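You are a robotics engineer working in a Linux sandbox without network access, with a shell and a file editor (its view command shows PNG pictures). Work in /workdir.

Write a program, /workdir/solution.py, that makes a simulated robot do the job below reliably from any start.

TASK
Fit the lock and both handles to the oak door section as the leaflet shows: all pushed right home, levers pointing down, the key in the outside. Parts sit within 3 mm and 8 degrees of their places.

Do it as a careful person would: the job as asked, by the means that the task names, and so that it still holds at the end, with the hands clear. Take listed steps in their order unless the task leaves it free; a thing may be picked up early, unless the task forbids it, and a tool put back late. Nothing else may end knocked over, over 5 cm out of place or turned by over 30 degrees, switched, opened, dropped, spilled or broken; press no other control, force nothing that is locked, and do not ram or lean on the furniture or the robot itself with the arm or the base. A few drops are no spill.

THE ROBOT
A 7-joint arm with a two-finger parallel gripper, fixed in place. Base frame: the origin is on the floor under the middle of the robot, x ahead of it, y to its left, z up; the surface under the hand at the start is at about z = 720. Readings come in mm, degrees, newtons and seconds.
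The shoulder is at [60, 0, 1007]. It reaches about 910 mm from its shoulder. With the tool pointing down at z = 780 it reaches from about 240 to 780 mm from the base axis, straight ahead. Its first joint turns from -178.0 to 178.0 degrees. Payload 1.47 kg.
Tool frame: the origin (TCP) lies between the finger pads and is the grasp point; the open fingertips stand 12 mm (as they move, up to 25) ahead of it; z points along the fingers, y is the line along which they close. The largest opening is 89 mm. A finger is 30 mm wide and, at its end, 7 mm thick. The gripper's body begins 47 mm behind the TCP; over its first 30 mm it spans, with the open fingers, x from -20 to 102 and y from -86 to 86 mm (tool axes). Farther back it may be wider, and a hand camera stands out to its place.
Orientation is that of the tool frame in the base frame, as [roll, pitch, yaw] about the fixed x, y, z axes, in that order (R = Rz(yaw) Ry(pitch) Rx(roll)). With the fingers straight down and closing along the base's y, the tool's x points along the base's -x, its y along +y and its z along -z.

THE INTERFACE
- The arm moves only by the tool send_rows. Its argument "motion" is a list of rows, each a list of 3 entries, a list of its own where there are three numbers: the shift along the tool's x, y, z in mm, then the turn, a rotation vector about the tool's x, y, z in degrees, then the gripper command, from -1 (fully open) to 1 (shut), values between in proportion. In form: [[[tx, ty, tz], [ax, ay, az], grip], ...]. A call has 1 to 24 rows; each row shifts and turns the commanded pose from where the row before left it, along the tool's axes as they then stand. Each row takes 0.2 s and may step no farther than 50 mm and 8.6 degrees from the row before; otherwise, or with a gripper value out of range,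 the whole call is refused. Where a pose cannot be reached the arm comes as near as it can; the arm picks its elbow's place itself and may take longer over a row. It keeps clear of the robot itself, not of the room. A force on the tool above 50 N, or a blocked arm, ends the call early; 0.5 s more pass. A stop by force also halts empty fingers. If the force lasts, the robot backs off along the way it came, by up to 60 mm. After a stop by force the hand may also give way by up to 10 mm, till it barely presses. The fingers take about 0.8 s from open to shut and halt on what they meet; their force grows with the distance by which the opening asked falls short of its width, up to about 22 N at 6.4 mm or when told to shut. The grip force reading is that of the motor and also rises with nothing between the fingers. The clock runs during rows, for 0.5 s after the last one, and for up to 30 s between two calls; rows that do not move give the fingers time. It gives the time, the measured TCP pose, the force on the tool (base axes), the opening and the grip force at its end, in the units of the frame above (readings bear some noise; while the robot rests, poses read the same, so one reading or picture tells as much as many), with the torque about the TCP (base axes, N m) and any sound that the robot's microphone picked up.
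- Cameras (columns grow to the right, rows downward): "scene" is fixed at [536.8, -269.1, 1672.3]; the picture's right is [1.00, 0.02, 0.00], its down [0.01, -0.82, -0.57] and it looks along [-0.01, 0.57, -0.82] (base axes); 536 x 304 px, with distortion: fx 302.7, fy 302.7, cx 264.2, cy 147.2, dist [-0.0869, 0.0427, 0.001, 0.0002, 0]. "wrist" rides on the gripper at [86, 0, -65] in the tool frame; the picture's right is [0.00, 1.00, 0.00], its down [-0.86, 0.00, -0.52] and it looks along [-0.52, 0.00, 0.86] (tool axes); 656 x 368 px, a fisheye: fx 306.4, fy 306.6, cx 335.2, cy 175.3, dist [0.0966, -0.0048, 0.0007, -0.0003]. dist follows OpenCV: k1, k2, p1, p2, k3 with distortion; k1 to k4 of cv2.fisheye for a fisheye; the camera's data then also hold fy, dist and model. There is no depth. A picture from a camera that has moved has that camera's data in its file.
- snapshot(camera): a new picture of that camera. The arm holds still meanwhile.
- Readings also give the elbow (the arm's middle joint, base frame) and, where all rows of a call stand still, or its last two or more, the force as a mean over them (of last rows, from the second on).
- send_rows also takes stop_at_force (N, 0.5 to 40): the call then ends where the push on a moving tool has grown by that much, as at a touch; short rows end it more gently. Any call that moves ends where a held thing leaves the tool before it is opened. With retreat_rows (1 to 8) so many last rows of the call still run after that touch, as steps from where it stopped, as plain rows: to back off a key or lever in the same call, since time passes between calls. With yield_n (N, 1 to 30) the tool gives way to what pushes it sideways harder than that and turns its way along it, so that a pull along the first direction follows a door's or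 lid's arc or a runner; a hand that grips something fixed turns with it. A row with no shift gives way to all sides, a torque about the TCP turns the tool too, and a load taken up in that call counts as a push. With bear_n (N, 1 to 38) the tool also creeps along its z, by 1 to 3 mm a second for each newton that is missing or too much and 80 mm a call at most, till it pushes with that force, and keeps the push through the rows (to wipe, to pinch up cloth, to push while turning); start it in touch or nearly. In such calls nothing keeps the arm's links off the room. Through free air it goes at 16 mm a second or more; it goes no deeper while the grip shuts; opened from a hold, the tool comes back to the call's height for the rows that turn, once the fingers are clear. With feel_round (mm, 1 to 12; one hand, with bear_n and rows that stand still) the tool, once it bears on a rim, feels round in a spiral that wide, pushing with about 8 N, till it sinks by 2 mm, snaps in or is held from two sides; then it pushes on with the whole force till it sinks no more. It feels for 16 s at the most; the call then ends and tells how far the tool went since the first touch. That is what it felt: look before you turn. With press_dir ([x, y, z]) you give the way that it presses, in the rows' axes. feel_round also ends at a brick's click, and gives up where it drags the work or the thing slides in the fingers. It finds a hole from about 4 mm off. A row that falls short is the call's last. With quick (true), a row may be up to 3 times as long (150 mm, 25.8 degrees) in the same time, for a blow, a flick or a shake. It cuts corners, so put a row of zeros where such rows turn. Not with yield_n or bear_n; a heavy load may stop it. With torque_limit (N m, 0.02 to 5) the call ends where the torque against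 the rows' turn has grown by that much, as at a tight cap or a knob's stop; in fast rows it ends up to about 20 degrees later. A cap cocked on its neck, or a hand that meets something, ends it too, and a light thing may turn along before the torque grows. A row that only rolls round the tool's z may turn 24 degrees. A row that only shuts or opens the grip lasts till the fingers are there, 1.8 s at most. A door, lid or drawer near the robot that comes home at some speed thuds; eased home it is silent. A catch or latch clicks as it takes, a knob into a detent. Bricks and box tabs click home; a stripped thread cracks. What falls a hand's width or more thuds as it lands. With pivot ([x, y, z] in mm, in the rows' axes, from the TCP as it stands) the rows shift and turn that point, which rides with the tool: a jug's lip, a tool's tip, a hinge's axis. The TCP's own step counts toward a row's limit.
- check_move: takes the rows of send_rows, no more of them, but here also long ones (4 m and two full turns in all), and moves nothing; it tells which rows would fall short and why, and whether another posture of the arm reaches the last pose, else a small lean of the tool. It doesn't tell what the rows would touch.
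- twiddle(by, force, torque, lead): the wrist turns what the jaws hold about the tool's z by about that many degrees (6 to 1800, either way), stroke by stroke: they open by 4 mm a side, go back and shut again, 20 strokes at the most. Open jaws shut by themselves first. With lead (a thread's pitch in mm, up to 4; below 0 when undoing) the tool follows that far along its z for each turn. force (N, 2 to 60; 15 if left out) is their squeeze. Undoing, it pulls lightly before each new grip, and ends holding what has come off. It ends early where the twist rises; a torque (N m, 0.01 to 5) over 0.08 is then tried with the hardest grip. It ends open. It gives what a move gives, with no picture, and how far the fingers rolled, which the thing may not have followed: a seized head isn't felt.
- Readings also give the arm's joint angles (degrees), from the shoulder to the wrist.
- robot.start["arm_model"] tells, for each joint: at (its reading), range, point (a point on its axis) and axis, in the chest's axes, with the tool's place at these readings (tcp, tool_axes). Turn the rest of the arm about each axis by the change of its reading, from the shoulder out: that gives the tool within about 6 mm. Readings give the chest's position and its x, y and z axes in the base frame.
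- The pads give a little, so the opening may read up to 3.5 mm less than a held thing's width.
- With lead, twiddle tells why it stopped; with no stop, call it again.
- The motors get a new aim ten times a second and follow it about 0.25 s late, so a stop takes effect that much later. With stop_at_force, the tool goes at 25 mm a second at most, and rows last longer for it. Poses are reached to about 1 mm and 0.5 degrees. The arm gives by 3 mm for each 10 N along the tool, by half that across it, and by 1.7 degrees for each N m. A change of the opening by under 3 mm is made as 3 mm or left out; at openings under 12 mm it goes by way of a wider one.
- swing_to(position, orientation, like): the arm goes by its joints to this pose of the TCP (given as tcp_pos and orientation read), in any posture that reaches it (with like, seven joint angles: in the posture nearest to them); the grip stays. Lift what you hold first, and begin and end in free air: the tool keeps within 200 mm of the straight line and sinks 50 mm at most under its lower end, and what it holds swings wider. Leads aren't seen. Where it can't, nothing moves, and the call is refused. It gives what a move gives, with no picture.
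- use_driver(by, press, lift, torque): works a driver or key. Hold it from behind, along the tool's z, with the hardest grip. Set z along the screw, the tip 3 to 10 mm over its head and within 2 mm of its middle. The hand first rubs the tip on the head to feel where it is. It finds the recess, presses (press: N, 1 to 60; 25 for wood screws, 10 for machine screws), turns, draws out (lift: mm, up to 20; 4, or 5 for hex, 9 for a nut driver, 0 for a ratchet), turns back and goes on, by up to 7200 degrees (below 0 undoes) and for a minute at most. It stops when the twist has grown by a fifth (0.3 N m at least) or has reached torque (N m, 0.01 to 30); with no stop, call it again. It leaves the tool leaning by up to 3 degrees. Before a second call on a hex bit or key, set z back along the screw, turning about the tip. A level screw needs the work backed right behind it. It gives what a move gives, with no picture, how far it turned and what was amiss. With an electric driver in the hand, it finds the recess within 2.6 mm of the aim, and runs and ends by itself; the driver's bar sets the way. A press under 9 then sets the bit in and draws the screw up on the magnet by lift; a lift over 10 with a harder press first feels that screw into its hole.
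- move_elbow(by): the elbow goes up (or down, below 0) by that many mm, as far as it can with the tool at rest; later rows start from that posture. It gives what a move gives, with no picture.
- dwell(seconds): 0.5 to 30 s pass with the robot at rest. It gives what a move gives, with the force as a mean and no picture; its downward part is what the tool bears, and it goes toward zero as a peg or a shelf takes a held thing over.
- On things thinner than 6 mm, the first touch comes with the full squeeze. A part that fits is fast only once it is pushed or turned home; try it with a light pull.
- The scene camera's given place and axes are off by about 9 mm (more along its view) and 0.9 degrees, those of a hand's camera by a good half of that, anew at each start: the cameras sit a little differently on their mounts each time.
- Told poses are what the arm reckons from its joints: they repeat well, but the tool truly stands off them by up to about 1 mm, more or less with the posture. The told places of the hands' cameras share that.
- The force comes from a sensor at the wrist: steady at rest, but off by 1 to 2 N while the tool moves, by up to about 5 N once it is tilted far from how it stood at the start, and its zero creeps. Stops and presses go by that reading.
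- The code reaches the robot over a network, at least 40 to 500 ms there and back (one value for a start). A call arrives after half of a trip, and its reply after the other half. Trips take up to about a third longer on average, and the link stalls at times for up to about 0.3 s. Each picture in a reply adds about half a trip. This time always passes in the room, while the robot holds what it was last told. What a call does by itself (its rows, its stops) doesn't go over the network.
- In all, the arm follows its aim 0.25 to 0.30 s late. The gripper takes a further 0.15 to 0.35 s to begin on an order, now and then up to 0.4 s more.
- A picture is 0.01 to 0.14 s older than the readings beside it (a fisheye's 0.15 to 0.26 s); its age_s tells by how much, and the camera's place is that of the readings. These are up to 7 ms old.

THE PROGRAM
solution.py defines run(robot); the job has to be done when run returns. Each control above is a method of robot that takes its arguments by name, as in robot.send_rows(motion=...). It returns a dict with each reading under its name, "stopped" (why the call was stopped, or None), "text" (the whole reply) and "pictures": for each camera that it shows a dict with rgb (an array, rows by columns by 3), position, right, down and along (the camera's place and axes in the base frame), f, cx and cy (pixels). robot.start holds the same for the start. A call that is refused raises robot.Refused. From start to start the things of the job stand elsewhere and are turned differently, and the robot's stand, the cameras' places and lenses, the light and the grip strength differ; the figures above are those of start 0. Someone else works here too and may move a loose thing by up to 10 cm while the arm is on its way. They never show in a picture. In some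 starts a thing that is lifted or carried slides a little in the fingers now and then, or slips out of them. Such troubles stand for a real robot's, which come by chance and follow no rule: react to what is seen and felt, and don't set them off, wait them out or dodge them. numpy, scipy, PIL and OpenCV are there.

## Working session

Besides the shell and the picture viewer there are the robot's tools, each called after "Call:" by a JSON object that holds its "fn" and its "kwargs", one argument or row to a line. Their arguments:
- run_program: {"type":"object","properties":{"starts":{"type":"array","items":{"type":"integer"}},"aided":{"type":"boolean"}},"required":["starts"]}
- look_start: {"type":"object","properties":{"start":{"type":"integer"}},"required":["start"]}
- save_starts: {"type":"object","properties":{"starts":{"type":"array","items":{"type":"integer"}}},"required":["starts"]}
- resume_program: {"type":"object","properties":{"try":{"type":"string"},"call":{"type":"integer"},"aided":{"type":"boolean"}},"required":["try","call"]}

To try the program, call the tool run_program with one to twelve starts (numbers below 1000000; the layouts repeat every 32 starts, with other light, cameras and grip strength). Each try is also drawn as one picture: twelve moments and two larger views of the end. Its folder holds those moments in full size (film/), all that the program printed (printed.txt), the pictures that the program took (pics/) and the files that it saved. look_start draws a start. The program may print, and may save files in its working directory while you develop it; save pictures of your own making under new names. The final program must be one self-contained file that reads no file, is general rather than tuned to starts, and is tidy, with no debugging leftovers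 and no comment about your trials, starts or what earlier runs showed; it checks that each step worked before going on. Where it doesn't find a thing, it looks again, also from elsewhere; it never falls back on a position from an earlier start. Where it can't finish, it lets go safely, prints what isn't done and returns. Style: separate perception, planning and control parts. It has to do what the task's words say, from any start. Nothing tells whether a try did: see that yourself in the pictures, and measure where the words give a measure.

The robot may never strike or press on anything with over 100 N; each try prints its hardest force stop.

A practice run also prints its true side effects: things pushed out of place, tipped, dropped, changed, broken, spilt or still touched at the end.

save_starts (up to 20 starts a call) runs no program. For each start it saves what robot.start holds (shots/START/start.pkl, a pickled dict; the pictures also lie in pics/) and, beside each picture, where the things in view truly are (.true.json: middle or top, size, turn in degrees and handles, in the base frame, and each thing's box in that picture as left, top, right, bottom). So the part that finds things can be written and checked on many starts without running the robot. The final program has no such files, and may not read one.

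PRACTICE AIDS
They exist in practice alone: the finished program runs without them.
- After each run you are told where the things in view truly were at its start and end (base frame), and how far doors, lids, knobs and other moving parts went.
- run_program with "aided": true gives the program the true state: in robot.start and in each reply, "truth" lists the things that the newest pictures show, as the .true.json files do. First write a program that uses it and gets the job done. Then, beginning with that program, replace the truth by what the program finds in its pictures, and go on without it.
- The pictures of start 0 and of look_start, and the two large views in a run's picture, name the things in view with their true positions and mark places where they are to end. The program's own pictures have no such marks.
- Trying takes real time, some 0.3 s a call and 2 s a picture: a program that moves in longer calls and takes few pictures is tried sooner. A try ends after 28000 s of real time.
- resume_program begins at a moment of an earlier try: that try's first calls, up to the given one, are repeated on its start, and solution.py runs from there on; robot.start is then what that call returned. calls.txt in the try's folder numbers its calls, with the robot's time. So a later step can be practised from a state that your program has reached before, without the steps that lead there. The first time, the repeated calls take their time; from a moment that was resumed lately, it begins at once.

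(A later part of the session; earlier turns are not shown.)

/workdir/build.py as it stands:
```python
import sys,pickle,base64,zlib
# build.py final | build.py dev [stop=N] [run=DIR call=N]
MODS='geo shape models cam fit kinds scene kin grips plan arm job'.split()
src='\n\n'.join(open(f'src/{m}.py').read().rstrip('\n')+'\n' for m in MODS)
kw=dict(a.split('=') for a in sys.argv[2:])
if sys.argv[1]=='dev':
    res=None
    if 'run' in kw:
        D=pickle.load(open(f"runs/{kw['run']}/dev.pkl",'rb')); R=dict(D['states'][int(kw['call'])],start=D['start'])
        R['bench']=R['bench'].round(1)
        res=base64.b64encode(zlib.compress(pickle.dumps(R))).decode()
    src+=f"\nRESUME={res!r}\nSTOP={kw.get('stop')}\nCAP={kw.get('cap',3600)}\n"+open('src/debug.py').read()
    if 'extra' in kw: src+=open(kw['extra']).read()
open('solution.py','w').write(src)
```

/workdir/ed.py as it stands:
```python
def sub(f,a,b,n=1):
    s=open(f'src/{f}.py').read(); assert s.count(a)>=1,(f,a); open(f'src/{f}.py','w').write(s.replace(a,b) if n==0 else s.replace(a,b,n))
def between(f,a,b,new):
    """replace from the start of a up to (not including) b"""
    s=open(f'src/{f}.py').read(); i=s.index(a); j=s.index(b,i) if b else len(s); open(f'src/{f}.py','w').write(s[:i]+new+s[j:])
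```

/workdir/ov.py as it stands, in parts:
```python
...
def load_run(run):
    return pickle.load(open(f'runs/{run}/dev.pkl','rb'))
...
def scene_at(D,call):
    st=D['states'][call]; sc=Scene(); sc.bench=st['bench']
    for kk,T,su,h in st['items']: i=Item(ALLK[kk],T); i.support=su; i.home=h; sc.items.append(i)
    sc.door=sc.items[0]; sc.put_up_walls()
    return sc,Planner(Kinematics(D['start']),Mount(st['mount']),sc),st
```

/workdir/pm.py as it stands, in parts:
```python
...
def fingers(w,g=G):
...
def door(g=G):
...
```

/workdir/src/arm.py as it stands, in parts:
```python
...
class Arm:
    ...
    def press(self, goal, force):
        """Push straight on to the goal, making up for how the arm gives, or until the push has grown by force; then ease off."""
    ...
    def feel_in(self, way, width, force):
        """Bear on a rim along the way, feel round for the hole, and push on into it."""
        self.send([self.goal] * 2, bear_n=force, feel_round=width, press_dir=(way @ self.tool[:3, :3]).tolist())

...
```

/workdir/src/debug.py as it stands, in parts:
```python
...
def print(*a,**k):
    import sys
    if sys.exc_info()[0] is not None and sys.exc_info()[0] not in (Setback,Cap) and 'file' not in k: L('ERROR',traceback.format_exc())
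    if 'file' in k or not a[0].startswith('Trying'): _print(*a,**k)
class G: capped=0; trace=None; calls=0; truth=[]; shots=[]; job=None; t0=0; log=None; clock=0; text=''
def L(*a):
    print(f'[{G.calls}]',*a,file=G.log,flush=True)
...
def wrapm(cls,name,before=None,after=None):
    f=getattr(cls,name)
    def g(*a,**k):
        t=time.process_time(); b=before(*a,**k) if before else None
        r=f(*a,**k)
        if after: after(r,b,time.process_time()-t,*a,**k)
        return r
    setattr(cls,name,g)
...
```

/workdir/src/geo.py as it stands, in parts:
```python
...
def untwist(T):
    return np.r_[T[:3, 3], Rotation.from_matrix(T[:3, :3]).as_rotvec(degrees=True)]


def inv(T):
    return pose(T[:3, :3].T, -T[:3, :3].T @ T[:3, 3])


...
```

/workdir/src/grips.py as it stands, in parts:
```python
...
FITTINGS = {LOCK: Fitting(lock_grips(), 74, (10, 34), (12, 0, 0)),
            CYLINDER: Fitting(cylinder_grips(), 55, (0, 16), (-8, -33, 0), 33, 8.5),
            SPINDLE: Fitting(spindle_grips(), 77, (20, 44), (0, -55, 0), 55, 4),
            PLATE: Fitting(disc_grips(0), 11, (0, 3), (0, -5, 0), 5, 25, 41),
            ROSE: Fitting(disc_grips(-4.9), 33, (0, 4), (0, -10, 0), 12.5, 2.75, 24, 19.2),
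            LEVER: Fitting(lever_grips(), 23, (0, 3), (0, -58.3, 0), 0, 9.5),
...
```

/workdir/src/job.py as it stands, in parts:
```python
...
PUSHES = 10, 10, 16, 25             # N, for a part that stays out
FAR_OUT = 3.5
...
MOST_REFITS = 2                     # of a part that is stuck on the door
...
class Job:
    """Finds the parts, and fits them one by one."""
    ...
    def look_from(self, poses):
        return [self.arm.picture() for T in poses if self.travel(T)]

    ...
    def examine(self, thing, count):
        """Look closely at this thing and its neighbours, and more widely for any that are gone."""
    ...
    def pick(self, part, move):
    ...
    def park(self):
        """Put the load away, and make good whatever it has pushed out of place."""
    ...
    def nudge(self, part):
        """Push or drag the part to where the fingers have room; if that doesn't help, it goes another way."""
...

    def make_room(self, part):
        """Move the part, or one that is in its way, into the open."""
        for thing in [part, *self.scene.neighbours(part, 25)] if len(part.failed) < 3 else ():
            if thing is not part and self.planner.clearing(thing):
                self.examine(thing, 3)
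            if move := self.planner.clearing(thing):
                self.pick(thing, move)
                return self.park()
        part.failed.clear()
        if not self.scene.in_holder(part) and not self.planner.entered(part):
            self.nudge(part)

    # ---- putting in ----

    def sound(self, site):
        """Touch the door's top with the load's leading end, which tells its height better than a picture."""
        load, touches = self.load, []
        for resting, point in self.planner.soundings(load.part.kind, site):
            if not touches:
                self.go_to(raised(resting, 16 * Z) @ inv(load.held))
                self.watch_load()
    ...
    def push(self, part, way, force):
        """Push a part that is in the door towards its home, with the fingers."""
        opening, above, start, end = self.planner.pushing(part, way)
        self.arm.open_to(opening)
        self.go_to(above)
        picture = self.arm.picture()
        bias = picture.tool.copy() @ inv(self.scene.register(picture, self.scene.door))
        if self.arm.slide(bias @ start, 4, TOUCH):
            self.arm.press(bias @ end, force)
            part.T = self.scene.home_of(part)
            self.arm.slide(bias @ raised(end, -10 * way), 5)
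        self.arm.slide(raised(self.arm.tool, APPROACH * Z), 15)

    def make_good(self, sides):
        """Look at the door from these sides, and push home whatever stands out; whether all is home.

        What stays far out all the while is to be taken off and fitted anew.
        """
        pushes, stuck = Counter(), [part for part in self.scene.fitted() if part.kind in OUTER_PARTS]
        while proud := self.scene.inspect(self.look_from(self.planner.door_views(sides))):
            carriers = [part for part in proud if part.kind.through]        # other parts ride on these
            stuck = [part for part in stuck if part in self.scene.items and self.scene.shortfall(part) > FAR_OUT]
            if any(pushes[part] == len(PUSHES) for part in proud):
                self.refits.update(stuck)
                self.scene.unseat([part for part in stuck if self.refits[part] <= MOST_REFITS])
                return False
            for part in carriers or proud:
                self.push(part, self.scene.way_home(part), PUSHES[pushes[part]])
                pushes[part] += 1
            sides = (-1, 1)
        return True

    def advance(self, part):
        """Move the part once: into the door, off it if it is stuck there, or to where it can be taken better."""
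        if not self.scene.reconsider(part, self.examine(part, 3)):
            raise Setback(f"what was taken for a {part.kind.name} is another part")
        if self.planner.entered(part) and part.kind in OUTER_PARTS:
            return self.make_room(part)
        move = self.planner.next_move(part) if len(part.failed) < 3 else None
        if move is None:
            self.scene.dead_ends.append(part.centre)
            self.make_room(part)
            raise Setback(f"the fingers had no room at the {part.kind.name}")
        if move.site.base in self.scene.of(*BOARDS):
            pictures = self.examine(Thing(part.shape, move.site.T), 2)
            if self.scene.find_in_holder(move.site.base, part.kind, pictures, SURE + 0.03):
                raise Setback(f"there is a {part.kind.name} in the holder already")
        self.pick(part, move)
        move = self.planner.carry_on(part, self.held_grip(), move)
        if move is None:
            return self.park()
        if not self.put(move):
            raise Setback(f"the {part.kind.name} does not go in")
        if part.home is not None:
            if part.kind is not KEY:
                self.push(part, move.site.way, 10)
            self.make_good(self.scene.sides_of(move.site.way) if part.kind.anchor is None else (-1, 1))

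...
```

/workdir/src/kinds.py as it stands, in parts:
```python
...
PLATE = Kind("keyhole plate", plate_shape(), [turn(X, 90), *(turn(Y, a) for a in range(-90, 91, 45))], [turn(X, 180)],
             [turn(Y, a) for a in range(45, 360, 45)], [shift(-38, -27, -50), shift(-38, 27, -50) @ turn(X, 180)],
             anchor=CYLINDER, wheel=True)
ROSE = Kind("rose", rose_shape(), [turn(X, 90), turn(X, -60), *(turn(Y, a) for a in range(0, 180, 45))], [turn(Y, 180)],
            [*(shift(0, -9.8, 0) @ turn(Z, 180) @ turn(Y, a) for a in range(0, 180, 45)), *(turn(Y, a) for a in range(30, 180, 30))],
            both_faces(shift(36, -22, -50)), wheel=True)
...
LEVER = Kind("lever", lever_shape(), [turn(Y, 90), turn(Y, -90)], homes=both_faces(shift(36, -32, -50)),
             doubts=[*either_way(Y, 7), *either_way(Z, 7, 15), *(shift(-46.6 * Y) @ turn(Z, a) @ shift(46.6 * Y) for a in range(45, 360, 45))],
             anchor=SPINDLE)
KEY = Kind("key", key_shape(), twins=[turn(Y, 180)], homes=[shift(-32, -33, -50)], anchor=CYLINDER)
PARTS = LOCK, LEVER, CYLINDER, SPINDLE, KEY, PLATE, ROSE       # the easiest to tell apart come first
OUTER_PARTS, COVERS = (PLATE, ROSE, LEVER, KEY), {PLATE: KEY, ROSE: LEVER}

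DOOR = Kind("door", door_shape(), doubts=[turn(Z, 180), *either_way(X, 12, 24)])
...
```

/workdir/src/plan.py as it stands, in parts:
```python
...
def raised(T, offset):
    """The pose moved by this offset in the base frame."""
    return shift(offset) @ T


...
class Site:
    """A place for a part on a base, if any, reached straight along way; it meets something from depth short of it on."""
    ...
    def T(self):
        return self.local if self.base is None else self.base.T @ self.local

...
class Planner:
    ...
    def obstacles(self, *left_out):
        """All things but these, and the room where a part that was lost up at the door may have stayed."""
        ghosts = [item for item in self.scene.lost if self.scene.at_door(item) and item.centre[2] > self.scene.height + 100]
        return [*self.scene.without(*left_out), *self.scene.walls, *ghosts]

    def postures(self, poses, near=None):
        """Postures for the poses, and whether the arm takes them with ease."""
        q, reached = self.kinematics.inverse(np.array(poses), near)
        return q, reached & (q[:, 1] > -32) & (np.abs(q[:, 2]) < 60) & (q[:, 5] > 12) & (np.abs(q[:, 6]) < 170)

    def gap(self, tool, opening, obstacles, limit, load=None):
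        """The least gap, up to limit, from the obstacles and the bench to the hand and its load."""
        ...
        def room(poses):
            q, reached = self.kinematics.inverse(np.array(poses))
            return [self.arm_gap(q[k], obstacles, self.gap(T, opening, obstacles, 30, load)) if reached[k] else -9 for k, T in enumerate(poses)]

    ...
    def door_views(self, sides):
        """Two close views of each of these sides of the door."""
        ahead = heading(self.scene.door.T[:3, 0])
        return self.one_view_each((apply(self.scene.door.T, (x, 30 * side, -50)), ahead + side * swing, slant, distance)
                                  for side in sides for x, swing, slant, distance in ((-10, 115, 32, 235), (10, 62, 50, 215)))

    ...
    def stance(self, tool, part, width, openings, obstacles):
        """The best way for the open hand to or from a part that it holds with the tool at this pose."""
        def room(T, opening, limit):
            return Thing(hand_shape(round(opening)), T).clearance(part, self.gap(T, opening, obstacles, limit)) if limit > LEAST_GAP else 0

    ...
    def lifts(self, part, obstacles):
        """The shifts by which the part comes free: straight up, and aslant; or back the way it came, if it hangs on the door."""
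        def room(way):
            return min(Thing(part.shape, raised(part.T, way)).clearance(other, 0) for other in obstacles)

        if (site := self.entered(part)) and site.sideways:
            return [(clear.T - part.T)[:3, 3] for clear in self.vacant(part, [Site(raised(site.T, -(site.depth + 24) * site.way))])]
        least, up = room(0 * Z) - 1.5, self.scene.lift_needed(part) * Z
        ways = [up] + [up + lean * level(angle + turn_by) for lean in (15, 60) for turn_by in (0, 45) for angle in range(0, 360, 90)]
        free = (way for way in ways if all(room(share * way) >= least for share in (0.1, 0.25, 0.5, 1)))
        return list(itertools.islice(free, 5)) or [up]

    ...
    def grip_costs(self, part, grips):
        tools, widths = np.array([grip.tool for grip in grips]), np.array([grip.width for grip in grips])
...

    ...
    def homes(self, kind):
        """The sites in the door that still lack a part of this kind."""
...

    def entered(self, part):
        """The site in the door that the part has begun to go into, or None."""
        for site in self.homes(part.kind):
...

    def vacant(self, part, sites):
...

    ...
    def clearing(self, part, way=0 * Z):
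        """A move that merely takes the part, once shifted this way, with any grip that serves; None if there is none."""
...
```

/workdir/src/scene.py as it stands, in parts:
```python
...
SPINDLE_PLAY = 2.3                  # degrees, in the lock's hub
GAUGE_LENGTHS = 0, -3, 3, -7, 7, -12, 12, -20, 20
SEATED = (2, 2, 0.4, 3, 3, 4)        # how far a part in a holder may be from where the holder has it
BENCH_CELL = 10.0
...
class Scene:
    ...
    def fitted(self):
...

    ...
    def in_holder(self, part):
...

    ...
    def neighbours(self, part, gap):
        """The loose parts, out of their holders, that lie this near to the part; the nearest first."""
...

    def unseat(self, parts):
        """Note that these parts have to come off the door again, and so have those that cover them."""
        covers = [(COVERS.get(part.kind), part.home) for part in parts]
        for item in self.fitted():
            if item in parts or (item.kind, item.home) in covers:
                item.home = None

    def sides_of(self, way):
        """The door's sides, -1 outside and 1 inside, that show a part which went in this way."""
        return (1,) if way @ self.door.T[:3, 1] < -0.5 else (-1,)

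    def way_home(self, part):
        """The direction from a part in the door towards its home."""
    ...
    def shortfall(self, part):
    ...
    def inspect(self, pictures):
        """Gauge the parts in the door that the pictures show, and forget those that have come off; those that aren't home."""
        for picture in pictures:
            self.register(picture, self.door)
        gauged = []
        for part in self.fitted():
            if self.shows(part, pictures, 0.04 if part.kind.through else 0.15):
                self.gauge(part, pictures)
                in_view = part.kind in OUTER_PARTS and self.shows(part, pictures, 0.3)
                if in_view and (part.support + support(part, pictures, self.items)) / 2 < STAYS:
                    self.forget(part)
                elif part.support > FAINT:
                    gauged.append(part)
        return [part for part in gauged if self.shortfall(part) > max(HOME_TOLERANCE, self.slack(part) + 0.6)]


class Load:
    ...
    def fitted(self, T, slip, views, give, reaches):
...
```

```bash
cd /workdir; grep -vE "reg |held|confirm" runs/054_start100/log.txt | cut -c1-200; python3 t92.py 054_start100 | cut -c1-200; python3 build.py dev run=053_start130 call=974 cap=4500
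```

```text
[725] == key at [ -63. -286.   27.] clock 0 cpu 3 wall 0
[733]  review 3 cylind 0.62 d2.4/0 key 0.68 d0.8/0 0s
[733]  plan HOME0 c1.1 take 0/-52 0.3 leave 0/-88 0.8 sh9 1s
[746]  picked F [-0.1  1.1 -0.6]
[746]  carry HOME0 c0.8 take - leave 0/-88 0.8 sh9
[756]   touch 0.6 3.30 
[760]   anchor [ 0.4  0.1 -0. ]
[760]   aim [0.1 0.6 0. ] [ 0.1  0.  -0. ]
[762]   anchor [0.3 0.1 0. ]
[762]   aim [-0.2  0.1  0.1] [ 0.1  0.1 -0. ]
[765]   lead 9.0 -> 9.0 F [ 0.2  0.5 -0.9] off [-0.2  0.1  0.1]
[769]   touch 1.5 1.50 
[784]  inspect 4 lever0 0.53 -1.1(2.2) keyhol0 0.51 -0.5(1.1) cylind0 0.62 0.1(1.7) key0 0.66 -10.5(-8.4) keyhol1 0.55 -1.0(-2.2) lock0 0.66 -0.0(0.2) lever1 0.48 -0.6(-0.2) rose1 0.55 0.3(-1.7) rose0
[784]  push key 10
[793]   press 10 moved [-0.6 13.4  7.3] left [0.1 0.3 0.1]
[806]  inspect 4 lever0 0.54 -1.3(2.2) keyhol0 0.48 -0.4(1.1) cylind0 0.62 0.5(1.7) key0 0.65 -4.6(-2.8) keyhol1 0.57 -1.2(-2.2) lock0 0.63 0.1(0.2) lever1 0.46 -0.4(-0.2) rose1 0.53 0.3(-1.7) rose0 0
[806]  push key 10
[813]   press 10 moved [ 0.  12.4  2.8] left [ 0.3 -0.1  0.2]
[826]  inspect 4 lever0 0.53 -1.1(2.2) keyhol0 0.45 -0.5(1.1) cylind0 0.59 0.4(1.7) key0 0.65 0.1(1.5) keyhol1 0.57 -1.2(-2.9) lock0 0.63 -0.1(0.2) lever1 0.45 -0.6(-0.2) rose1 0.55 0.2(-1.7) rose0 0.
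[838]  inspect 4 lever0 0.52 -1.1(2.2) keyhol0 0.43 -0.5(1.1) cylind0 0.57 0.5(1.7) key0 0.63 0.1(1.5) keyhol1 0.57 -1.3(-2.9) lock0 0.63 0.0(0.2) lever1 0.44 -0.6(-0.2) rose1 0.52 0.3(-1.7) rose0 0.5
[838]  route None 0s q [ 61.3  50.2  -2.8  37.5 -11.6 104.3 -49.3]
[838] END clock 1400 cpu 21 wall 168
729 key-cyl [ -23.9 -286.4 -113.1] cyl-lock [-38.2  -0.1 -19. ] {'size': [52.0, 25.0, 8.0], 'yaw': -34.0, 'tilt': 0, 'foot_top_z': [743.0, 751.0]}
744 key-cyl [ -25.3 -286.4 -113.1] cyl-lock [-38.2  -0.1 -19. ] {'size': [52.0, 25.0, 8.0], 'yaw': -34.0, 'tilt': 0, 'foot_top_z': [743.0, 751.0]}
746 key-cyl [ -24.6 -287.1  -68.1] cyl-lock [-38.2  -0.1 -19. ] {'size': [52.0, 25.0, 8.0], 'yaw': -34.0, 'tilt': 0, 'foot_top_z': [788.0, 796.0]}
748 key-cyl [ 38.3 -43.8  68. ] cyl-lock [-38.2  -0.1 -19. ] {'size': [52.0, 25.0, 8.0], 'yaw': -45.0, 'tilt': 1, 'foot_top_z': [923.0, 932.0]}
760 key-cyl [  6.6 -84.1   1. ] cyl-lock [-38.2  -0.1 -19. ] {'size': [52.0, 25.0, 8.0], 'yaw': -45.0, 'tilt': 1, 'foot_top_z': [856.0, 865.0]}
762 key-cyl [  6.6 -64.3  -0. ] cyl-lock [-38.2  -0.1 -19. ] {'size': [52.0, 25.0, 8.0], 'yaw': -45.0, 'tilt': 1, 'foot_top_z': [856.0, 865.0]}
775 key-cyl [  7.2 -43.8  -1. ] cyl-lock [-38.2  -0.1 -19. ] {'size': [52.0, 25.0, 8.0], 'yaw': -45.0, 'tilt': 3, 'foot_top_z': [853.0, 864.0]}
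797 key-cyl [  7.2 -38.2  -1. ] cyl-lock [-38.2  -0.1 -19. ] {'size': [52.0, 25.0, 8.0], 'yaw': -45.0, 'tilt': 2, 'foot_top_z': [854.0, 864.0]}
817 key-cyl [  7.2 -33.9  -1. ] cyl-lock [-38.2  -0.1 -19. ] {'size': [52.0, 25.0, 8.0], 'yaw': -45.0, 'tilt': 2, 'foot_top_z': [855.0, 864.0]}
```

Call:
{"fn": "resume_program", "kwargs": {
  "try": "053_start130",
  "call": 974,
  "aided": true
}}

```text
start 130: the program ran to its end; ended at 3020 s after 404 calls; force stops 0; side effects: none; picture: runs/055_start130/film.png
truly, at the start (base frame, mm): sash lock middle [-8.0, 745.0, 763.0], turned 129.0 degrees; square spindle middle [608.0, 304.0, 747.0], turned -45.0 degrees; lock cylinder middle [562.0, 244.0, 751.0], turned -45.0 degrees; lever rose middle [244.0, 786.0, 731.0], turned -132.0 degrees; keyhole plate middle [131.0, 649.0, 754.0], turned -47.0 degrees; steel lever middle [159.0, 515.0, 729.0], turned 154.0 degrees; lever rose middle [304.0, 278.0, 745.0], turned 59.0 degrees; keyhole plate middle [488.0, 290.0, 754.0], turned -45.0 degrees; steel lever middle [335.0, 448.0, 738.0], turned -8.0 degrees; door key middle [501.0, 200.0, 747.0], turned -45.0 degrees
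truly, at the end (base frame, mm): sash lock middle [301.0, 505.0, 879.0], turned -45.0 degrees; square spindle middle [326.0, 531.0, 860.0], turned 135.0 degrees; lever rose middle [312.0, 545.0, 860.0], turned 135.0 degrees; keyhole plate middle [293.0, 458.0, 859.0], turned -45.0 degrees; steel lever middle [279.0, 576.0, 806.0], turned 137.0 degrees; lever rose middle [341.0, 516.0, 860.0], turned -44.0 degrees; keyhole plate middle [254.0, 498.0, 859.0], turned -45.0 degrees; steel lever middle [373.0, 484.0, 806.0], turned -46.0 degrees; door key middle [302.0, 459.0, 859.0], turned -45.0 degrees; lock board middle [86.0, 668.0, 752.0], turned -47.0 degrees
truly, parts that move: brown sample box lid flap turns from 90 (shut) to 0 (open) degrees: 0 at the start, 0 to 0 on the way, 0 at the end; brown sample box right lid wing turns from 90 (shut) to 0 (open) degrees: 0 at the start, 0 to 0 on the way, 0 at the end; brown sample box lid turns from 90 (shut) to 0 (open) degrees: 0 at the start, 0 to 0 on the way, 0 at the end; brown sample box left lid wing turns from 90 (shut) to 0 (open) degrees: 0 at the start, 0 to 0 on the way, 0 at the end
Not fitted: lever.
```

```bash
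cd /workdir; ls runs | tail -3; grep -vE "reg |held|confirm|anchor" runs/055_start130/log.txt | sed -E 's/(lock|cylind|keyhol)[01] [^ ]+ [^ ]+ //g' | cut -c1-210
```

```text
053_start159
054_start100
055_start130
[974] == key at [ -74. -357.   28.] clock 0 cpu 3 wall 0
[982]  review 3 cylind 0.68 d0.6/0 key 0.74 d0.3/0 0s
[982]  plan HOME0 c1.1 take 0/-68 0.3 leave 0/-104 0.8 sh9 1s
[995]  picked F [-0.9 -0.3 -0.1]
[995]  carry HOME0 c0.8 take - leave 0/-104 0.8 sh9
[1006]   touch 0.6 3.80 
[1010]   aim [ 0.1  0.4 -0.1] [0.1 0.1 0.1]
[1012]   aim [-0.   0.5 -0.1] [0. 0. 0.]
[1015]   lead 9.0 -> 8.2 F [-0.7  0.1  0. ] off [-0.   0.5 -0.1]
[1018]   touch 1.5 0.60 
[1031]  inspect 4 key0 0.70 -8.9(-9.1) lever0 0.52 -6.0(-1.6) lever1 0.53 -12.8(-10.5) rose1 0.46 -9.1(-10.7) rose0 0.53 -1.2(-0.3) PROUD ['key', 'lever', 'lever', 'rose'] LOST [] 2s
[1031]  push key 10
[1041]   press 10 moved [-0.6 13.7  6.3] left [ 0.7  0.  -0.1]
[1043]  push lever 10
[1050]   slide stop 6.2 short F [-0.4  0.1  0.2]
[1051]   press 10 moved [ 0.2  9.1 21.8] left [-0.1  3.6 -1.8]
[1053]  push lever 10
[1059]   slide stop 18.9 short F [-0.8  1.3 -0.5]
[1060]   press 10 moved [-2.4 -4.7 12.5] left [  1.9 -15.   11.1]
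[1062]  push rose 10
[1068]   slide stop 16.0 short F [-0.5  2.8  0.2]
[1069]   press 10 moved [-0.6 -3.1  0.8] left [  0.  -16.4  -0.4]
[1081]  inspect 4 key0 0.70 -2.2(-2.1) lever0 0.57 -4.3(-1.6) lever1 0.52 -12.4(-10.5) rose1 0.47 -8.5(-10.7) rose0 0.53 -0.7(-0.3) PROUD ['key', 'lever', 'lever', 'rose'] LOST [] 2s
[1081]  push key 10
[1091]   press 10 moved [0.5 9.4 1.6] left [ 0.1  0.3 -0.3]
[1093]  push lever 10
[1101]   press 10 moved [ 0.4  7.7 19.9] left [-0.5  3.2 -2.1]
[1103]  push lever 10
[1109]   slide stop 18.4 short F [-1.   2.1 -0.5]
[1110]   press 10 moved [-1.9 -4.6 13.6] left [  1.9 -14.8  10.6]
[1112]  push rose 10
[1118]   slide stop 16.4 short F [-0.8  1.9 -0.2]
[1119]   press 10 moved [ 0.1 -2.3  1. ] left [  0.2 -16.6  -1.8]
[1131]  inspect 4 key0 0.70 -0.2(0.1) lever0 0.55 -0.4(0.5) lever1 0.49 -15.4(-10.5) rose1 0.54 -12.5(-12.1) rose0 0.53 -0.1(-0.3) PROUD ['lever', 'rose'] LOST [] 2s
[1131]  push lever 16
[1139]   press 16 moved [-3.8 -8.8 19. ] left [  4.6 -14.9   4.1]
[1141]  push rose 16
[1147]   slide stop 16.0 short F [-0.3  3.1  0.3]
[1148]   press 16 moved [-0.  -6.5  0.1] left [  0.2 -16.5   0. ]
[1160]  inspect 4 key0 0.69 -0.4(0.1) lever0 0.55 -3.8(-0.9) lever1 0.51 -13.4(-11.2) rose1 0.43 -9.0(-10.7) rose0 0.53 -0.9(-0.3) PROUD ['lever', 'lever', 'rose'] LOST [] 2s
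[1160]  push lever 16
[1173]   press 16 moved [-0.5  7.3 18. ] left [-0.1  3.2 -1.8]
[1175]  push lever 25
[1183]   slide stop 24.3 short F [-1.1  0.9 -0.5]
[1184]   press 25 moved [-5.9 -7.1 21.4] left [  5.6 -13.4   1.6]
[1186]  push rose 25
[1197]   press 25 moved [ -0.9 -16.7   0.9] left [ 0.9 -3.6 -0.7]
[1209]  inspect 4 key0 0.70 -0.5(0.1) lever0 0.55 -7.8(-5.1) lever1 0.58 -5.8(-4.1) rose1 0.61 -0.0(0.7) rose0 0.55 -0.9(-0.3) PROUD ['keyhole plate', 'lever', 'lever'] LOST [] 2s
[1209] == lever at [36. 67. 87.] clock 2367 cpu 19 wall 546
[1215]  review 3 lever 0.57 d1.6/3 3s
[1215]  clearing NONE 5s
[1215] == lever at [35. 66. 87.] clock 2382 cpu 27 wall 563
[1221]  review 3 lever 0.51 d0.4/1 2s
[1221]  clearing NONE 5s
[1221] == lever at [35. 66. 87.] clock 2405 cpu 35 wall 583
[1227]  review 3 lever 0.51 d0.2/0 3s
[1227]  clearing NONE 5s
[1227] == lever at [35. 66. 87.] clock 2429 cpu 44 wall 603
[1233]  review 3 lever 0.51 d0.6/1 1s
[1233]  clearing NONE 5s
[1233] == lever at [35. 67. 87.] clock 2452 cpu 50 wall 621
[1239]  review 3 lever 0.53 d0.5/1 2s
[1239]  clearing NONE 5s
[1239] == lever at [35. 66. 86.] clock 2473 cpu 58 wall 641
[1245]  review 3 lever 0.52 d0.6/0 2s
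[1245]  clearing NONE 5s
[1245] == lever at [35. 66. 86.] clock 2496 cpu 66 wall 662
[1251]  review 3 lever 0.49 d0.9/1 2s
[1251]  clearing NONE 6s
[1251] == lever at [35. 67. 86.] clock 2519 cpu 73 wall 682
[1257]  review 3 lever 0.51 d0.4/1 2s
[1257]  clearing NONE 6s
[1257] == lever at [35. 66. 87.] clock 2542 cpu 81 wall 702
[1263]  review 3 lever 0.55 d0.4/0 2s
[1263]  clearing NONE 5s
[1263] == lever at [35. 66. 87.] clock 2565 cpu 89 wall 723
[1269]  review 3 lever 0.54 d0.5/0 3s
[1269]  clearing NONE 5s
[1269] == lever at [35. 66. 87.] clock 2588 cpu 98 wall 745
[1275]  review 3 lever 0.53 d0.2/0 3s
[1275]  clearing NONE 6s
[1275] == lever at [35. 66. 87.] clock 2612 cpu 106 wall 767
[1281]  review 3 lever 0.53 d0.5/0 3s
[1281]  clearing NONE 6s
[1281] == lever at [35. 66. 87.] clock 2636 cpu 115 wall 789
[1287]  review 3 lever 0.51 d0.4/1 2s
[1287]  clearing NONE 6s
[1287] == lever at [35. 66. 87.] clock 2659 cpu 123 wall 810
[1293]  review 3 lever 0.49 d0.6/1 1s
[1293]  clearing NONE 6s
[1293] == lever at [35. 67. 87.] clock 2682 cpu 130 wall 830
[1299]  review 3 lever 0.50 d0.5/1 2s
[1299]  clearing NONE 5s
[1299] == lever at [35. 66. 87.] clock 2705 cpu 138 wall 849
[1305]  review 3 lever 0.48 d0.7/1 1s
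[1305]  clearing NONE 6s
[1305] == lever at [35. 67. 87.] clock 2728 cpu 145 wall 869
[1311]  review 3 lever 0.51 d0.7/1 3s
[1311]  clearing NONE 6s
[1311] == lever at [35. 66. 87.] clock 2750 cpu 155 wall 889
[1317]  review 3 lever 0.51 d0.5/0 2s
[1317]  clearing NONE 6s
[1317] == lever at [35. 67. 87.] clock 2775 cpu 163 wall 910
[1323]  review 3 lever 0.50 d0.2/0 2s
[1323]  clearing NONE 6s
[1323] == lever at [35. 67. 87.] clock 2798 cpu 171 wall 930
[1329]  review 3 lever 0.55 d0.5/1 3s
[1329]  clearing NONE 6s
[1329] == lever at [35. 66. 87.] clock 2821 cpu 180 wall 950
[1335]  review 3 lever 0.53 d0.5/0 3s
[1335]  clearing NONE 6s
[1335] == lever at [35. 67. 87.] clock 2845 cpu 189 wall 972
[1341]  review 3 lever 0.52 d0.3/0 3s
[1341]  clearing NONE 6s
[1341] == lever at [35. 66. 87.] clock 2869 cpu 198 wall 993
[1347]  review 3 lever 0.55 d0.5/1 3s
[1347]  clearing NONE 6s
[1347] == lever at [35. 66. 87.] clock 2893 cpu 206 wall 1013
[1353]  review 3 lever 0.53 d0.5/1 3s
[1353]  clearing NONE 6s
[1353] == lever at [35. 66. 87.] clock 2917 cpu 215 wall 1034
[1359]  review 3 lever 0.51 d0.6/0 2s
[1359]  clearing NONE 6s
[1359] == lever at [35. 66. 87.] clock 2940 cpu 223 wall 1054
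[1365]  review 3 lever 0.53 d0.3/0 2s
[1365]  clearing NONE 6s
[1365] == lever at [35. 66. 86.] clock 2964 cpu 230 wall 1074
[1371]  review 3 lever 0.53 d0.5/0 3s
[1371]  clearing NONE 6s
[1371] == lever at [35. 66. 87.] clock 2986 cpu 239 wall 1094
[1377]  review 3 lever 0.51 d0.4/0 1s
[1377]  clearing NONE 5s
[1378] END clock 3020 cpu 246 wall 1117
```

```bash
cd /workdir && cat > t95.py <<'E'
from ov import *
D=load_run('055_start130'); sc,pl,st=scene_at(D,1221)
part=[i for i in sc.items if i.kind is LEVER and i.home is None][0]
print(untwist(inv(sc.door.T@LEVER.homes[1])@part.T))
site=pl.entered(part); print(site and site.home)
ob=pl.obstacles(part); lifts=pl.lifts(part,ob); print(lifts)
print([(i.kind.name,i.home,round(i.support,2)) for i in sc.items])
grips=pl.grips(part); costs=pl.grip_costs(part,grips); order=np.argsort(costs)[:6]
for k in order:
    g=grips[k]; tool=part.T@g.tool
    s=pl.stance(tool,part,g.width,g.width+np.array([16,9,5]),ob)
    print(k,costs[k],pl.postures([tool])[1],s and s.cost,[round(pl.gap(raised(tool,sh*l),g.width,ob,5),1) for l in lifts for sh in (.3,.6,1)])
E
python3 t95.py
```

```text
[-0.18 -6.04 -0.27  0.9  -0.04  1.94]
1
[array([-29.06,  28.78,   3.47])]
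[('door', None, np.float64(0.77)), ('lock board', None, np.float64(0.67)), ('cylinder board', None, np.float64(0.68)), ('leaflet', None, np.float64(0.72)), ('leaflet', None, np.float64(0.68)), ('keyhole plate', 0, np.float64(0.56)), ('keyhole plate', 1, np.float64(0.65)), ('cylinder', 0, np.float64(0.66)), ('spindle', 0, np.float64(0.23)), ('key', 0, np.float64(0.7)), ('lock', 0, np.float64(0.72)), ('lever', 0, np.float64(0.55)), ('lever', None, np.float64(0.51)), ('rose', 1, np.float64(0.61)), ('rose', 0, np.float64(0.55))]
13 0.00035788134197921166 [ True] 0.0 [5, 5, 5]
12 0.00035788134197921166 [ True] None [np.float64(0.4), np.float64(1.7), np.float64(3.3)]
14 0.00035788134197921166 [ True] 0.0 [5, 5, 5]
15 0.00035788134197921166 [ True] 0.0 [5, 5, 5]
10 0.041334138524629783 [ True] None [np.float64(-6.1), np.float64(-7.0), np.float64(-8.2)]
11 0.041334138524629783 [ True] 0.0 [5, 5, 5]
```

```bash
cd /workdir && cat > e3.py <<'E'
from ed import *
sub('plan','''            return [(clear.T - part.T)[:3, 3] for clear in self.vacant(part, [Site(raised(site.T, -(site.depth + 24) * site.way))])]
''','''            back = (site.T - part.T)[:3, 3] - (site.depth + 24) * site.way
            return [back] if room(back) >= 0 else []
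''')
between('job','''    def make_room(self, part):''','''    # ---- putting in ----''','''    def move_aside(self, part):
        """Move the part, or one that is in its way, into the open; whether there is a grip for that."""
        for thing in [part, *self.scene.neighbours(part, 25)] if len(part.failed) < 3 else ():
            if thing is not part and self.planner.clearing(thing):
                self.examine(thing, 3)
            if move := self.planner.clearing(thing):
                self.pick(thing, move)
                self.park()
                return True
        part.failed.clear()
        return False

''')
sub('job','''        if self.planner.entered(part) and part.kind in OUTER_PARTS:
            return self.make_room(part)
''','''        if part.kind in OUTER_PARTS and (site := self.planner.entered(part)):
            if not self.move_aside(part):
                part.home = site.home
            return
''')
sub('job','''            self.make_room(part)
''','''            if not self.move_aside(part) and not self.scene.in_holder(part):
                self.nudge(part)
''')
sub('job','''            stuck = [part for part in stuck if part in self.scene.items and self.scene.shortfall(part) > FAR_OUT]
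            if any(''','''            stuck, before = [part for part in stuck if part in self.scene.items and self.scene.shortfall(part) > FAR_OUT], stuck
            if stuck and stuck != before:
                pushes.clear()
            if any(''')
sub('job','''        What stays far out all the while is to be taken off and fitted anew.''','''        What stays far out all the while, even after the parts behind it have gone in, is to be taken off and fitted anew.''')
E
python3 e3.py; cat > x_unseat.py <<'E'

_asm=Job.assemble
def _forced(job):
    job.scene.unseat([i for i in job.scene.fitted() if i.kind is ROSE and i.home==1]); return _asm(job)
Job.assemble=_forced
E
python3 build.py dev run=053_start130 call=974 cap=4000 extra=x_unseat.py; sed -i 's/^D=load_run.*/D=load_run("055_start130"); sc,pl,st=scene_at(D,1221)/' t95.py; echo 'print(pl.clearing(part))' >> t95.py; python3 t95.py | tail -1
```

```text
<lab.Move object at 0x7fc9d175ae40>
```

Call:
{"fn": "resume_program", "kwargs": {
  "try": "053_start130",
  "call": 974,
  "aided": true
}}

```text
start 130: the program ran to its end; ended at 2558 s after 320 calls; force stops 0; side effects: none; picture: runs/056_start130/film.png
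truly, at the start (base frame, mm): sash lock middle [-8.0, 745.0, 763.0], turned 129.0 degrees; square spindle middle [608.0, 304.0, 747.0], turned -45.0 degrees; lock cylinder middle [562.0, 244.0, 751.0], turned -45.0 degrees; lever rose middle [244.0, 786.0, 731.0], turned -132.0 degrees; keyhole plate middle [131.0, 649.0, 754.0], turned -47.0 degrees; steel lever middle [159.0, 515.0, 729.0], turned 154.0 degrees; lever rose middle [304.0, 278.0, 745.0], turned 59.0 degrees; keyhole plate middle [488.0, 290.0, 754.0], turned -45.0 degrees; steel lever middle [335.0, 448.0, 738.0], turned -8.0 degrees; door key middle [501.0, 200.0, 747.0], turned -45.0 degrees
truly, at the end (base frame, mm): sash lock middle [300.0, 506.0, 879.0], turned -45.0 degrees; square spindle middle [299.0, 559.0, 859.0], turned 133.0 degrees; lock cylinder middle [273.0, 479.0, 860.0], turned -45.0 degrees; lever rose middle [289.0, 569.0, 856.0], turned 133.0 degrees; keyhole plate middle [293.0, 459.0, 859.0], turned -45.0 degrees; steel lever middle [40.0, 545.0, 791.0], turned 89.0 degrees; lever rose middle [341.0, 517.0, 860.0], turned -45.0 degrees; keyhole plate middle [254.0, 498.0, 859.0], turned -45.0 degrees; steel lever middle [352.0, 432.0, 737.0], turned 33.0 degrees; door key middle [501.0, 200.0, 747.0], turned -45.0 degrees; lock board middle [86.0, 668.0, 752.0], turned -47.0 degrees; leaflet middle [641.0, 533.0, 853.0], turned -44.0 degrees
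truly, parts that move: brown sample box lid flap turns from 90 (shut) to 0 (open) degrees: 0 at the start, 0 to 0 on the way, 0 at the end
Not fitted: rose, lever, lever, key.
```

```bash
cd /workdir; grep -vE "reg |anchor" runs/056_start130/log.txt | sed -E 's/(lock|cylind|keyhol)[01] [^ ]+ [^ ]+ //g' | cut -c1-190 | head -120
```

```text
[974] == rose at [ 36.  30. 140.] clock 0 cpu 2 wall 0
[981]  review 3 lever 0.43 d2.3/3 rose 0.64 d2.4/9 4s
[981]  clearing NONE 7s
[981]  clearing CLEAR c0.0 take 1/67 0.0 0s
[987]  review 3 lever 0.51 d0.8/0 rose 0.61 d1.2/7 3s
[987]  clearing CLEAR c0.0 take 1/66 0.0 0s
[991]  confirm True [ 0.3  0.1  0.4 -0.1  0.  -0.6] err [-0.3  1.6  1.1]
[993]  confirm True [-0.  -0.5  0.7 -0.2 -0.2 -0.6] err [-0.6  2.1  1.8]
[995]  confirm True [ 0.2 -0.8  0.3 -0.1 -0.1 -0.2] err [-1.4  2.7  2.1]
[998]  held 0.44 w18.8 [-0.3  0.1 -0.1 -0.  -0.  -0.2] err [1.  2.9 2.2]  
[999]    stop: None F [-0.5  0.1 -3.3] ['heard: thud']
[1000]  held 0.42 w18.8 [-0.1  1.5 -1.7 -0.9 -0.1  0.1] err [0.1 0.7 1.9] SLID 
[1000]  picked F [-0.5  0.1 -3.3]
[1001]  held 0.43 w18.8 [-0. -0. -0. -0. -0. -0.] err [0.1 0.8 1.9]  
[1001]  parking st[-177.  193.  123.] c0.0 take - leave 1/-4 0.0 sh0 0s
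[1003]  held 0.39 w18.8 [  0.1   6.9 -11.5 -11.   -0.1  -0.1] err [-0.5 -0.9  2.4] SLID 
[1003]   aim [-0.7 -0.6  0.1] [ 0.1 -0.  -0. ]
[1005]  held 0.54 w18.8 [ 0.2  0.1 -1.3 -1.1  0.  -0.3] err [ 1.1 -0.3  0.9]  
[1005]   aim [-0.4 -0.6  0.3] [0.1 0.  0. ]
[1009]   lead -1.5 -> 2.4 F [-0.4  0.4  0.6] off [-0.4 -0.6  0.3]
[1022]  inspect 4 rose0 0.62 -0.0(0.4) PROUD [] LOST ['lever'] 2s
[1022] == search ['lever'] ['lever']
[1039]  route None 0s q [ 81.9  54.1  -4.5  35.2 -17.3 108.8 -51.4]
[1039]  review 7 lock b 0.72 d1.2/0 cylind 0.73 d0.5/0 leafle 0.60 d1.4/0 rose 0.16 d10.9/167 GONE 2s
[1039]   hanging lever 0.13 False
[1039]   tumbled rose 86 0.20 e80 28s
[1039]  found lever 0.54 [-15. -90.  19.] up[ 1.   0.  -0.1] e3 39s
[1039]  inspect 4 spindl0 0.29 20.0(39.1) rose0 0.68 0.3(0.4) PROUD ['spindle'] LOST [] 1s
[1049]  inspect 4 spindl0 0.30 19.9(39.1) rose0 0.70 0.4(0.4) PROUD ['spindle'] LOST [] 2s
[1049]  push spindle 10
[1054]   slide stop 4.8 short F [-1.   0.4  1. ]
[1064]  inspect 4 spindl0 0.30 20.0(39.1) rose0 0.70 0.4(0.4) PROUD ['spindle'] LOST [] 2s
[1064]  push spindle 10
[1067]   slide stop 5.0 short F [-1.1  0.4  1.2]
[1077]  inspect 4 spindl0 0.30 20.2(39.1) rose0 0.68 0.2(0.4) PROUD ['spindle'] LOST [] 2s
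[1077]  push spindle 16
[1080]   slide stop 4.7 short F [-1.1  0.   0.7]
[1090]  inspect 4 spindl0 0.29 19.8(39.1) rose0 0.69 0.4(0.4) PROUD ['spindle'] LOST [] 2s
[1090]  push spindle 25
[1093]   slide stop 5.0 short F [-0.9  0.1  1. ]
[1103]  inspect 4 spindl0 0.29 20.3(39.1) rose0 0.70 0.4(0.4) PROUD ['spindle'] LOST [] 2s
[1103] == search [] ['rose']
[1114]    stop: row 4: the arm was blocked (arm near the robot's body); the commanded pose is now the measured one F [-1.3 -0.3 -0.7] []
[1116]   slide stop 43.9 short F [-1.1  1.   0.2]
[1116] SETBACK the arm was stopped on its way
[1116] == search [] ['rose']
[1142]  route None 0s q [ 82.1  53.6  -5.1  36.3 -16.8 108.1 -51.4]
[1142]  review 12 lock b 0.71 d0.7/0 cylind 0.72 d0.3/0 leafle 0.64 d1.7/0 key 0.77 d1.4/1 lever 0.57 d1.5/0 lever 0.51 d0.5/0 5s
[1142]   tumbled rose 223 0.33 e308 94s
[1142]  found  106s
[1142]  inspect 4 spindl0 0.30 20.0(39.1) rose0 0.67 0.3(0.4) PROUD ['spindle'] LOST [] 2s
[1152]  inspect 4 spindl0 0.30 20.1(39.1) rose0 0.69 0.2(0.4) PROUD ['spindle'] LOST [] 2s
[1152]  push spindle 10
[1155]   slide stop 4.6 short F [-1.2  0.6  1. ]
[1165]  inspect 4 spindl0 0.30 19.8(39.1) rose0 0.68 0.1(0.4) PROUD ['spindle'] LOST [] 2s
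[1165]  push spindle 10
[1168]   slide stop 5.0 short F [-1.3  0.6  0.9]
[1178]  inspect 4 spindl0 0.31 20.2(39.1) rose0 0.67 0.4(0.4) PROUD ['spindle'] LOST [] 2s
[1178]  push spindle 16
[1181]   slide stop 5.0 short F [-1.6  0.1  1.2]
[1191]  inspect 4 spindl0 0.31 20.1(39.1) rose0 0.69 0.4(0.4) PROUD ['keyhole plate', 'spindle'] LOST [] 2s
[1191]  push spindle 25
[1194]   slide stop 4.8 short F [-0.7  0.1  1.2]
[1204]  inspect 4 spindl0 0.28 20.0(39.1) rose0 0.69 0.4(0.4) PROUD ['keyhole plate', 'spindle'] LOST [] 2s
[1204] == search [] ['rose']
[1231]  route None 0s q [ 80.9  54.5  -1.9  34.3 -19.1 109.4 -50.9]
[1231]  review 12 lock b 0.73 d0.2/0 cylind 0.74 d0.2/0 leafle 0.66 d1.2/0 leafle 0.65 d1.3/1 key 0.76 d0.3/1 lever 0.54 d0.4/0 lever 0.57 d1.1/2 4s
[1231]   tumbled rose 225 0.33 e360 85s
[1231]  found rose 0.43 [348. -30.   9.] up[-0.  -0.8 -0.6] e338 104s
[1231]  inspect 4 spindl0 0.30 19.8(39.1) rose0 0.69 0.3(0.4) PROUD ['spindle'] LOST [] 2s
[1241]  inspect 4 spindl0 0.30 20.0(39.1) rose0 0.68 0.2(0.4) PROUD ['spindle'] LOST [] 2s
[1241]  push spindle 10
[1244]   slide stop 4.9 short F [-0.8  0.6  1.2]
[1254]  inspect 4 spindl0 0.31 20.1(39.1) rose0 0.66 0.3(0.4) PROUD ['spindle'] LOST [] 1s
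[1254]  push spindle 10
[1257]   slide stop 4.9 short F [-1.1  1.1  1.3]
[1267]  inspect 4 spindl0 0.30 20.0(39.1) rose0 0.69 0.2(0.4) PROUD ['spindle'] LOST [] 1s
[1267]  push spindle 16
[1270]   slide stop 4.7 short F [-0.6  1.1  1.6]
[1280]  inspect 4 spindl0 0.30 19.9(39.1) rose0 0.68 0.2(0.4) PROUD ['spindle'] LOST [] 1s
[1280]  push spindle 25
[1283]   slide stop 4.7 short F [-0.7  1.   1.3]
[1293]  inspect 4 spindl0 0.30 20.1(39.1) rose0 0.67 0.4(0.4) PROUD ['spindle'] LOST [] 1s
[1293] == rose at [348. -30.   9.] clock 2557 cpu 316 wall 839
[1293]  review 0  0s
[1293]  plan NONE 1s
[1293]  clearing NONE 0s
[1293]  nudge rose [348. -30.  13.]
[1293]  clearing NONE 1s
[1293]  clearing NONE 0s
[1293]  clearing NONE 0s
[1293]  clearing NONE 0s
[1293]  clearing NONE 0s
[1293]  clearing NONE 0s
[1293]  clearing NONE 0s
[1293]  clearing NONE 0s
[1293]  clearing NONE 0s
[1293]  clearing NONE 0s
[1293]  clearing NONE 0s
[1293]  clearing NONE 0s
[1293]  clearing NONE 0s
[1293]  clearing NONE 0s
[1293]  clearing NONE 0s
[1293]  clearing NONE 0s
[1293]  clearing NONE 0s
[1293]  clearing NONE 0s
[1293]  clearing NONE 0s
[1293]  clearing NONE 0s
[1293] SETBACK there is no way to get at the rose
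[1293] == rose at [348. -30.  13.] clock 2557 cpu 328 wall 850
[1293]  review 0  0s
[1293]   tumbled rose 3 None 0s
[1293]  plan NONE 1s
[1293]  clearing NONE 0s
[1293]  nudge rose [348. -30.  13.]
[1293]  clearing NONE 1s
[1293]  clearing NONE 0s
[1293]  clearing NONE 0s
[1293]  clearing NONE 0s
[1293]  clearing NONE 0s
```

```bash
cd /workdir && cat > e4.py <<'E'
from ed import *
between('scene','''    def unseat(self, parts):''','''    def sides_of(self, way):''','')
sub('kinds','''OUTER_PARTS, COVERS = (PLATE, ROSE, LEVER, KEY), {PLATE: KEY, ROSE: LEVER}
''','''REMOVABLE = PLATE, ROSE, KEY                                   # a lever would draw the spindle out with it
''')
sub('scene','''in_view = part.kind in OUTER_PARTS and''','''in_view = part.kind in (LEVER, *REMOVABLE) and''')
sub('scene','''-12, 12, -20, 20
''','''-12, 12, -20, 20, -29, 29, -38, 38
''')
sub('job','''        if part.kind in OUTER_PARTS and (site''','''        if part.kind in REMOVABLE and (site''')
between('job','''    def make_good(self, sides):''','''    def advance(self, part):''','''    def make_good(self, sides):
        """Look at the door from these sides, and push home whatever stands out; whether all is home.

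        A part that stays far out all the while is given up for loose, to be taken off and fitted anew.
        """
        pushes, stuck = Counter(), [part for part in self.scene.fitted() if part.kind in REMOVABLE and self.refits[part] < MOST_REFITS]
        while proud := self.scene.inspect(self.look_from(self.planner.door_views(sides))):
            carriers = [part for part in proud if part.kind.through]        # other parts ride on these
            stuck = [part for part in stuck if self.scene.shortfall(part) > FAR_OUT]
            if any(pushes[part] == len(PUSHES) for part in proud):
                for part in stuck:
                    part.home, self.refits[part] = None, self.refits[part] + 1
                return False
            for part in carriers or proud:
                self.push(part, self.scene.way_home(part), PUSHES[pushes[part]])
                pushes[part] += 1
            sides = (-1, 1)
        return True

''')
sub('job','''        """Push a part that is in the door towards its home, with the fingers."""''','''        """Push a part that is in the door towards its home, with the fingers; pegs that have left their holes feel for them."""''')
sub('job','''            self.arm.press(bias @ end, force)
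''','''            self.arm.press(bias @ end, force)
            if FITTINGS[part.kind].pegs and (bias @ end - self.arm.tool)[:3, 3] @ way > 9:
                self.arm.feel_in(way, 6, 10)
''')
sub('grips','''12.5, 2.75, 24, 19.2)''','''12.5, 2.75, 28, 19.2)''')
E
python3 e4.py; cat > x_good.py <<'E'

_asm=Job.assemble
def _forced(job):
    L('make_good',job.make_good((-1,1))); return True
Job.assemble=_forced
wrapm(Arm,'feel_in',lambda arm,*a:arm.tool,lambda r,b,t,arm,*a:L('  feel_in moved',(arm.tool-b)[:3,3]@G.job.scene.door.T[:3,:3]))
E
python3 build.py dev run=053_start130 call=974 cap=4000 extra=x_good.py
```

```text
(no output)
```

Call:
{"fn": "resume_program", "kwargs": {
  "try": "053_start130",
  "call": 974,
  "aided": true
}}

```text
start 130: the program ran to its end; ended at 2345 s after 205 calls; force stops 0; side effects: none; picture: runs/057_start130/film.png
truly, at the start (base frame, mm): sash lock middle [-8.0, 745.0, 763.0], turned 129.0 degrees; square spindle middle [608.0, 304.0, 747.0], turned -45.0 degrees; lock cylinder middle [562.0, 244.0, 751.0], turned -45.0 degrees; lever rose middle [244.0, 786.0, 731.0], turned -132.0 degrees; keyhole plate middle [131.0, 649.0, 754.0], turned -47.0 degrees; steel lever middle [159.0, 515.0, 729.0], turned 154.0 degrees; lever rose middle [304.0, 278.0, 745.0], turned 59.0 degrees; keyhole plate middle [488.0, 290.0, 754.0], turned -45.0 degrees; steel lever middle [335.0, 448.0, 738.0], turned -8.0 degrees; door key middle [501.0, 200.0, 747.0], turned -45.0 degrees
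truly, at the end (base frame, mm): sash lock middle [301.0, 505.0, 879.0], turned -45.0 degrees; lock cylinder middle [273.0, 478.0, 860.0], turned -45.0 degrees; lever rose middle [312.0, 545.0, 860.0], turned 135.0 degrees; keyhole plate middle [293.0, 459.0, 859.0], turned -45.0 degrees; steel lever middle [282.0, 572.0, 807.0], turned 135.0 degrees; lever rose middle [341.0, 517.0, 860.0], turned -45.0 degrees; keyhole plate middle [254.0, 497.0, 859.0], turned -45.0 degrees; steel lever middle [370.0, 489.0, 806.0], turned -44.0 degrees; door key middle [501.0, 200.0, 747.0], turned -45.0 degrees; lock board middle [86.0, 668.0, 752.0], turned -47.0 degrees; leaflet middle [641.0, 533.0, 853.0], turned -44.0 degrees
truly, parts that move: brown sample box lid flap turns from 90 (shut) to 0 (open) degrees: 0 at the start, 0 to 0 on the way, 0 at the end
All parts are fitted and home.
```

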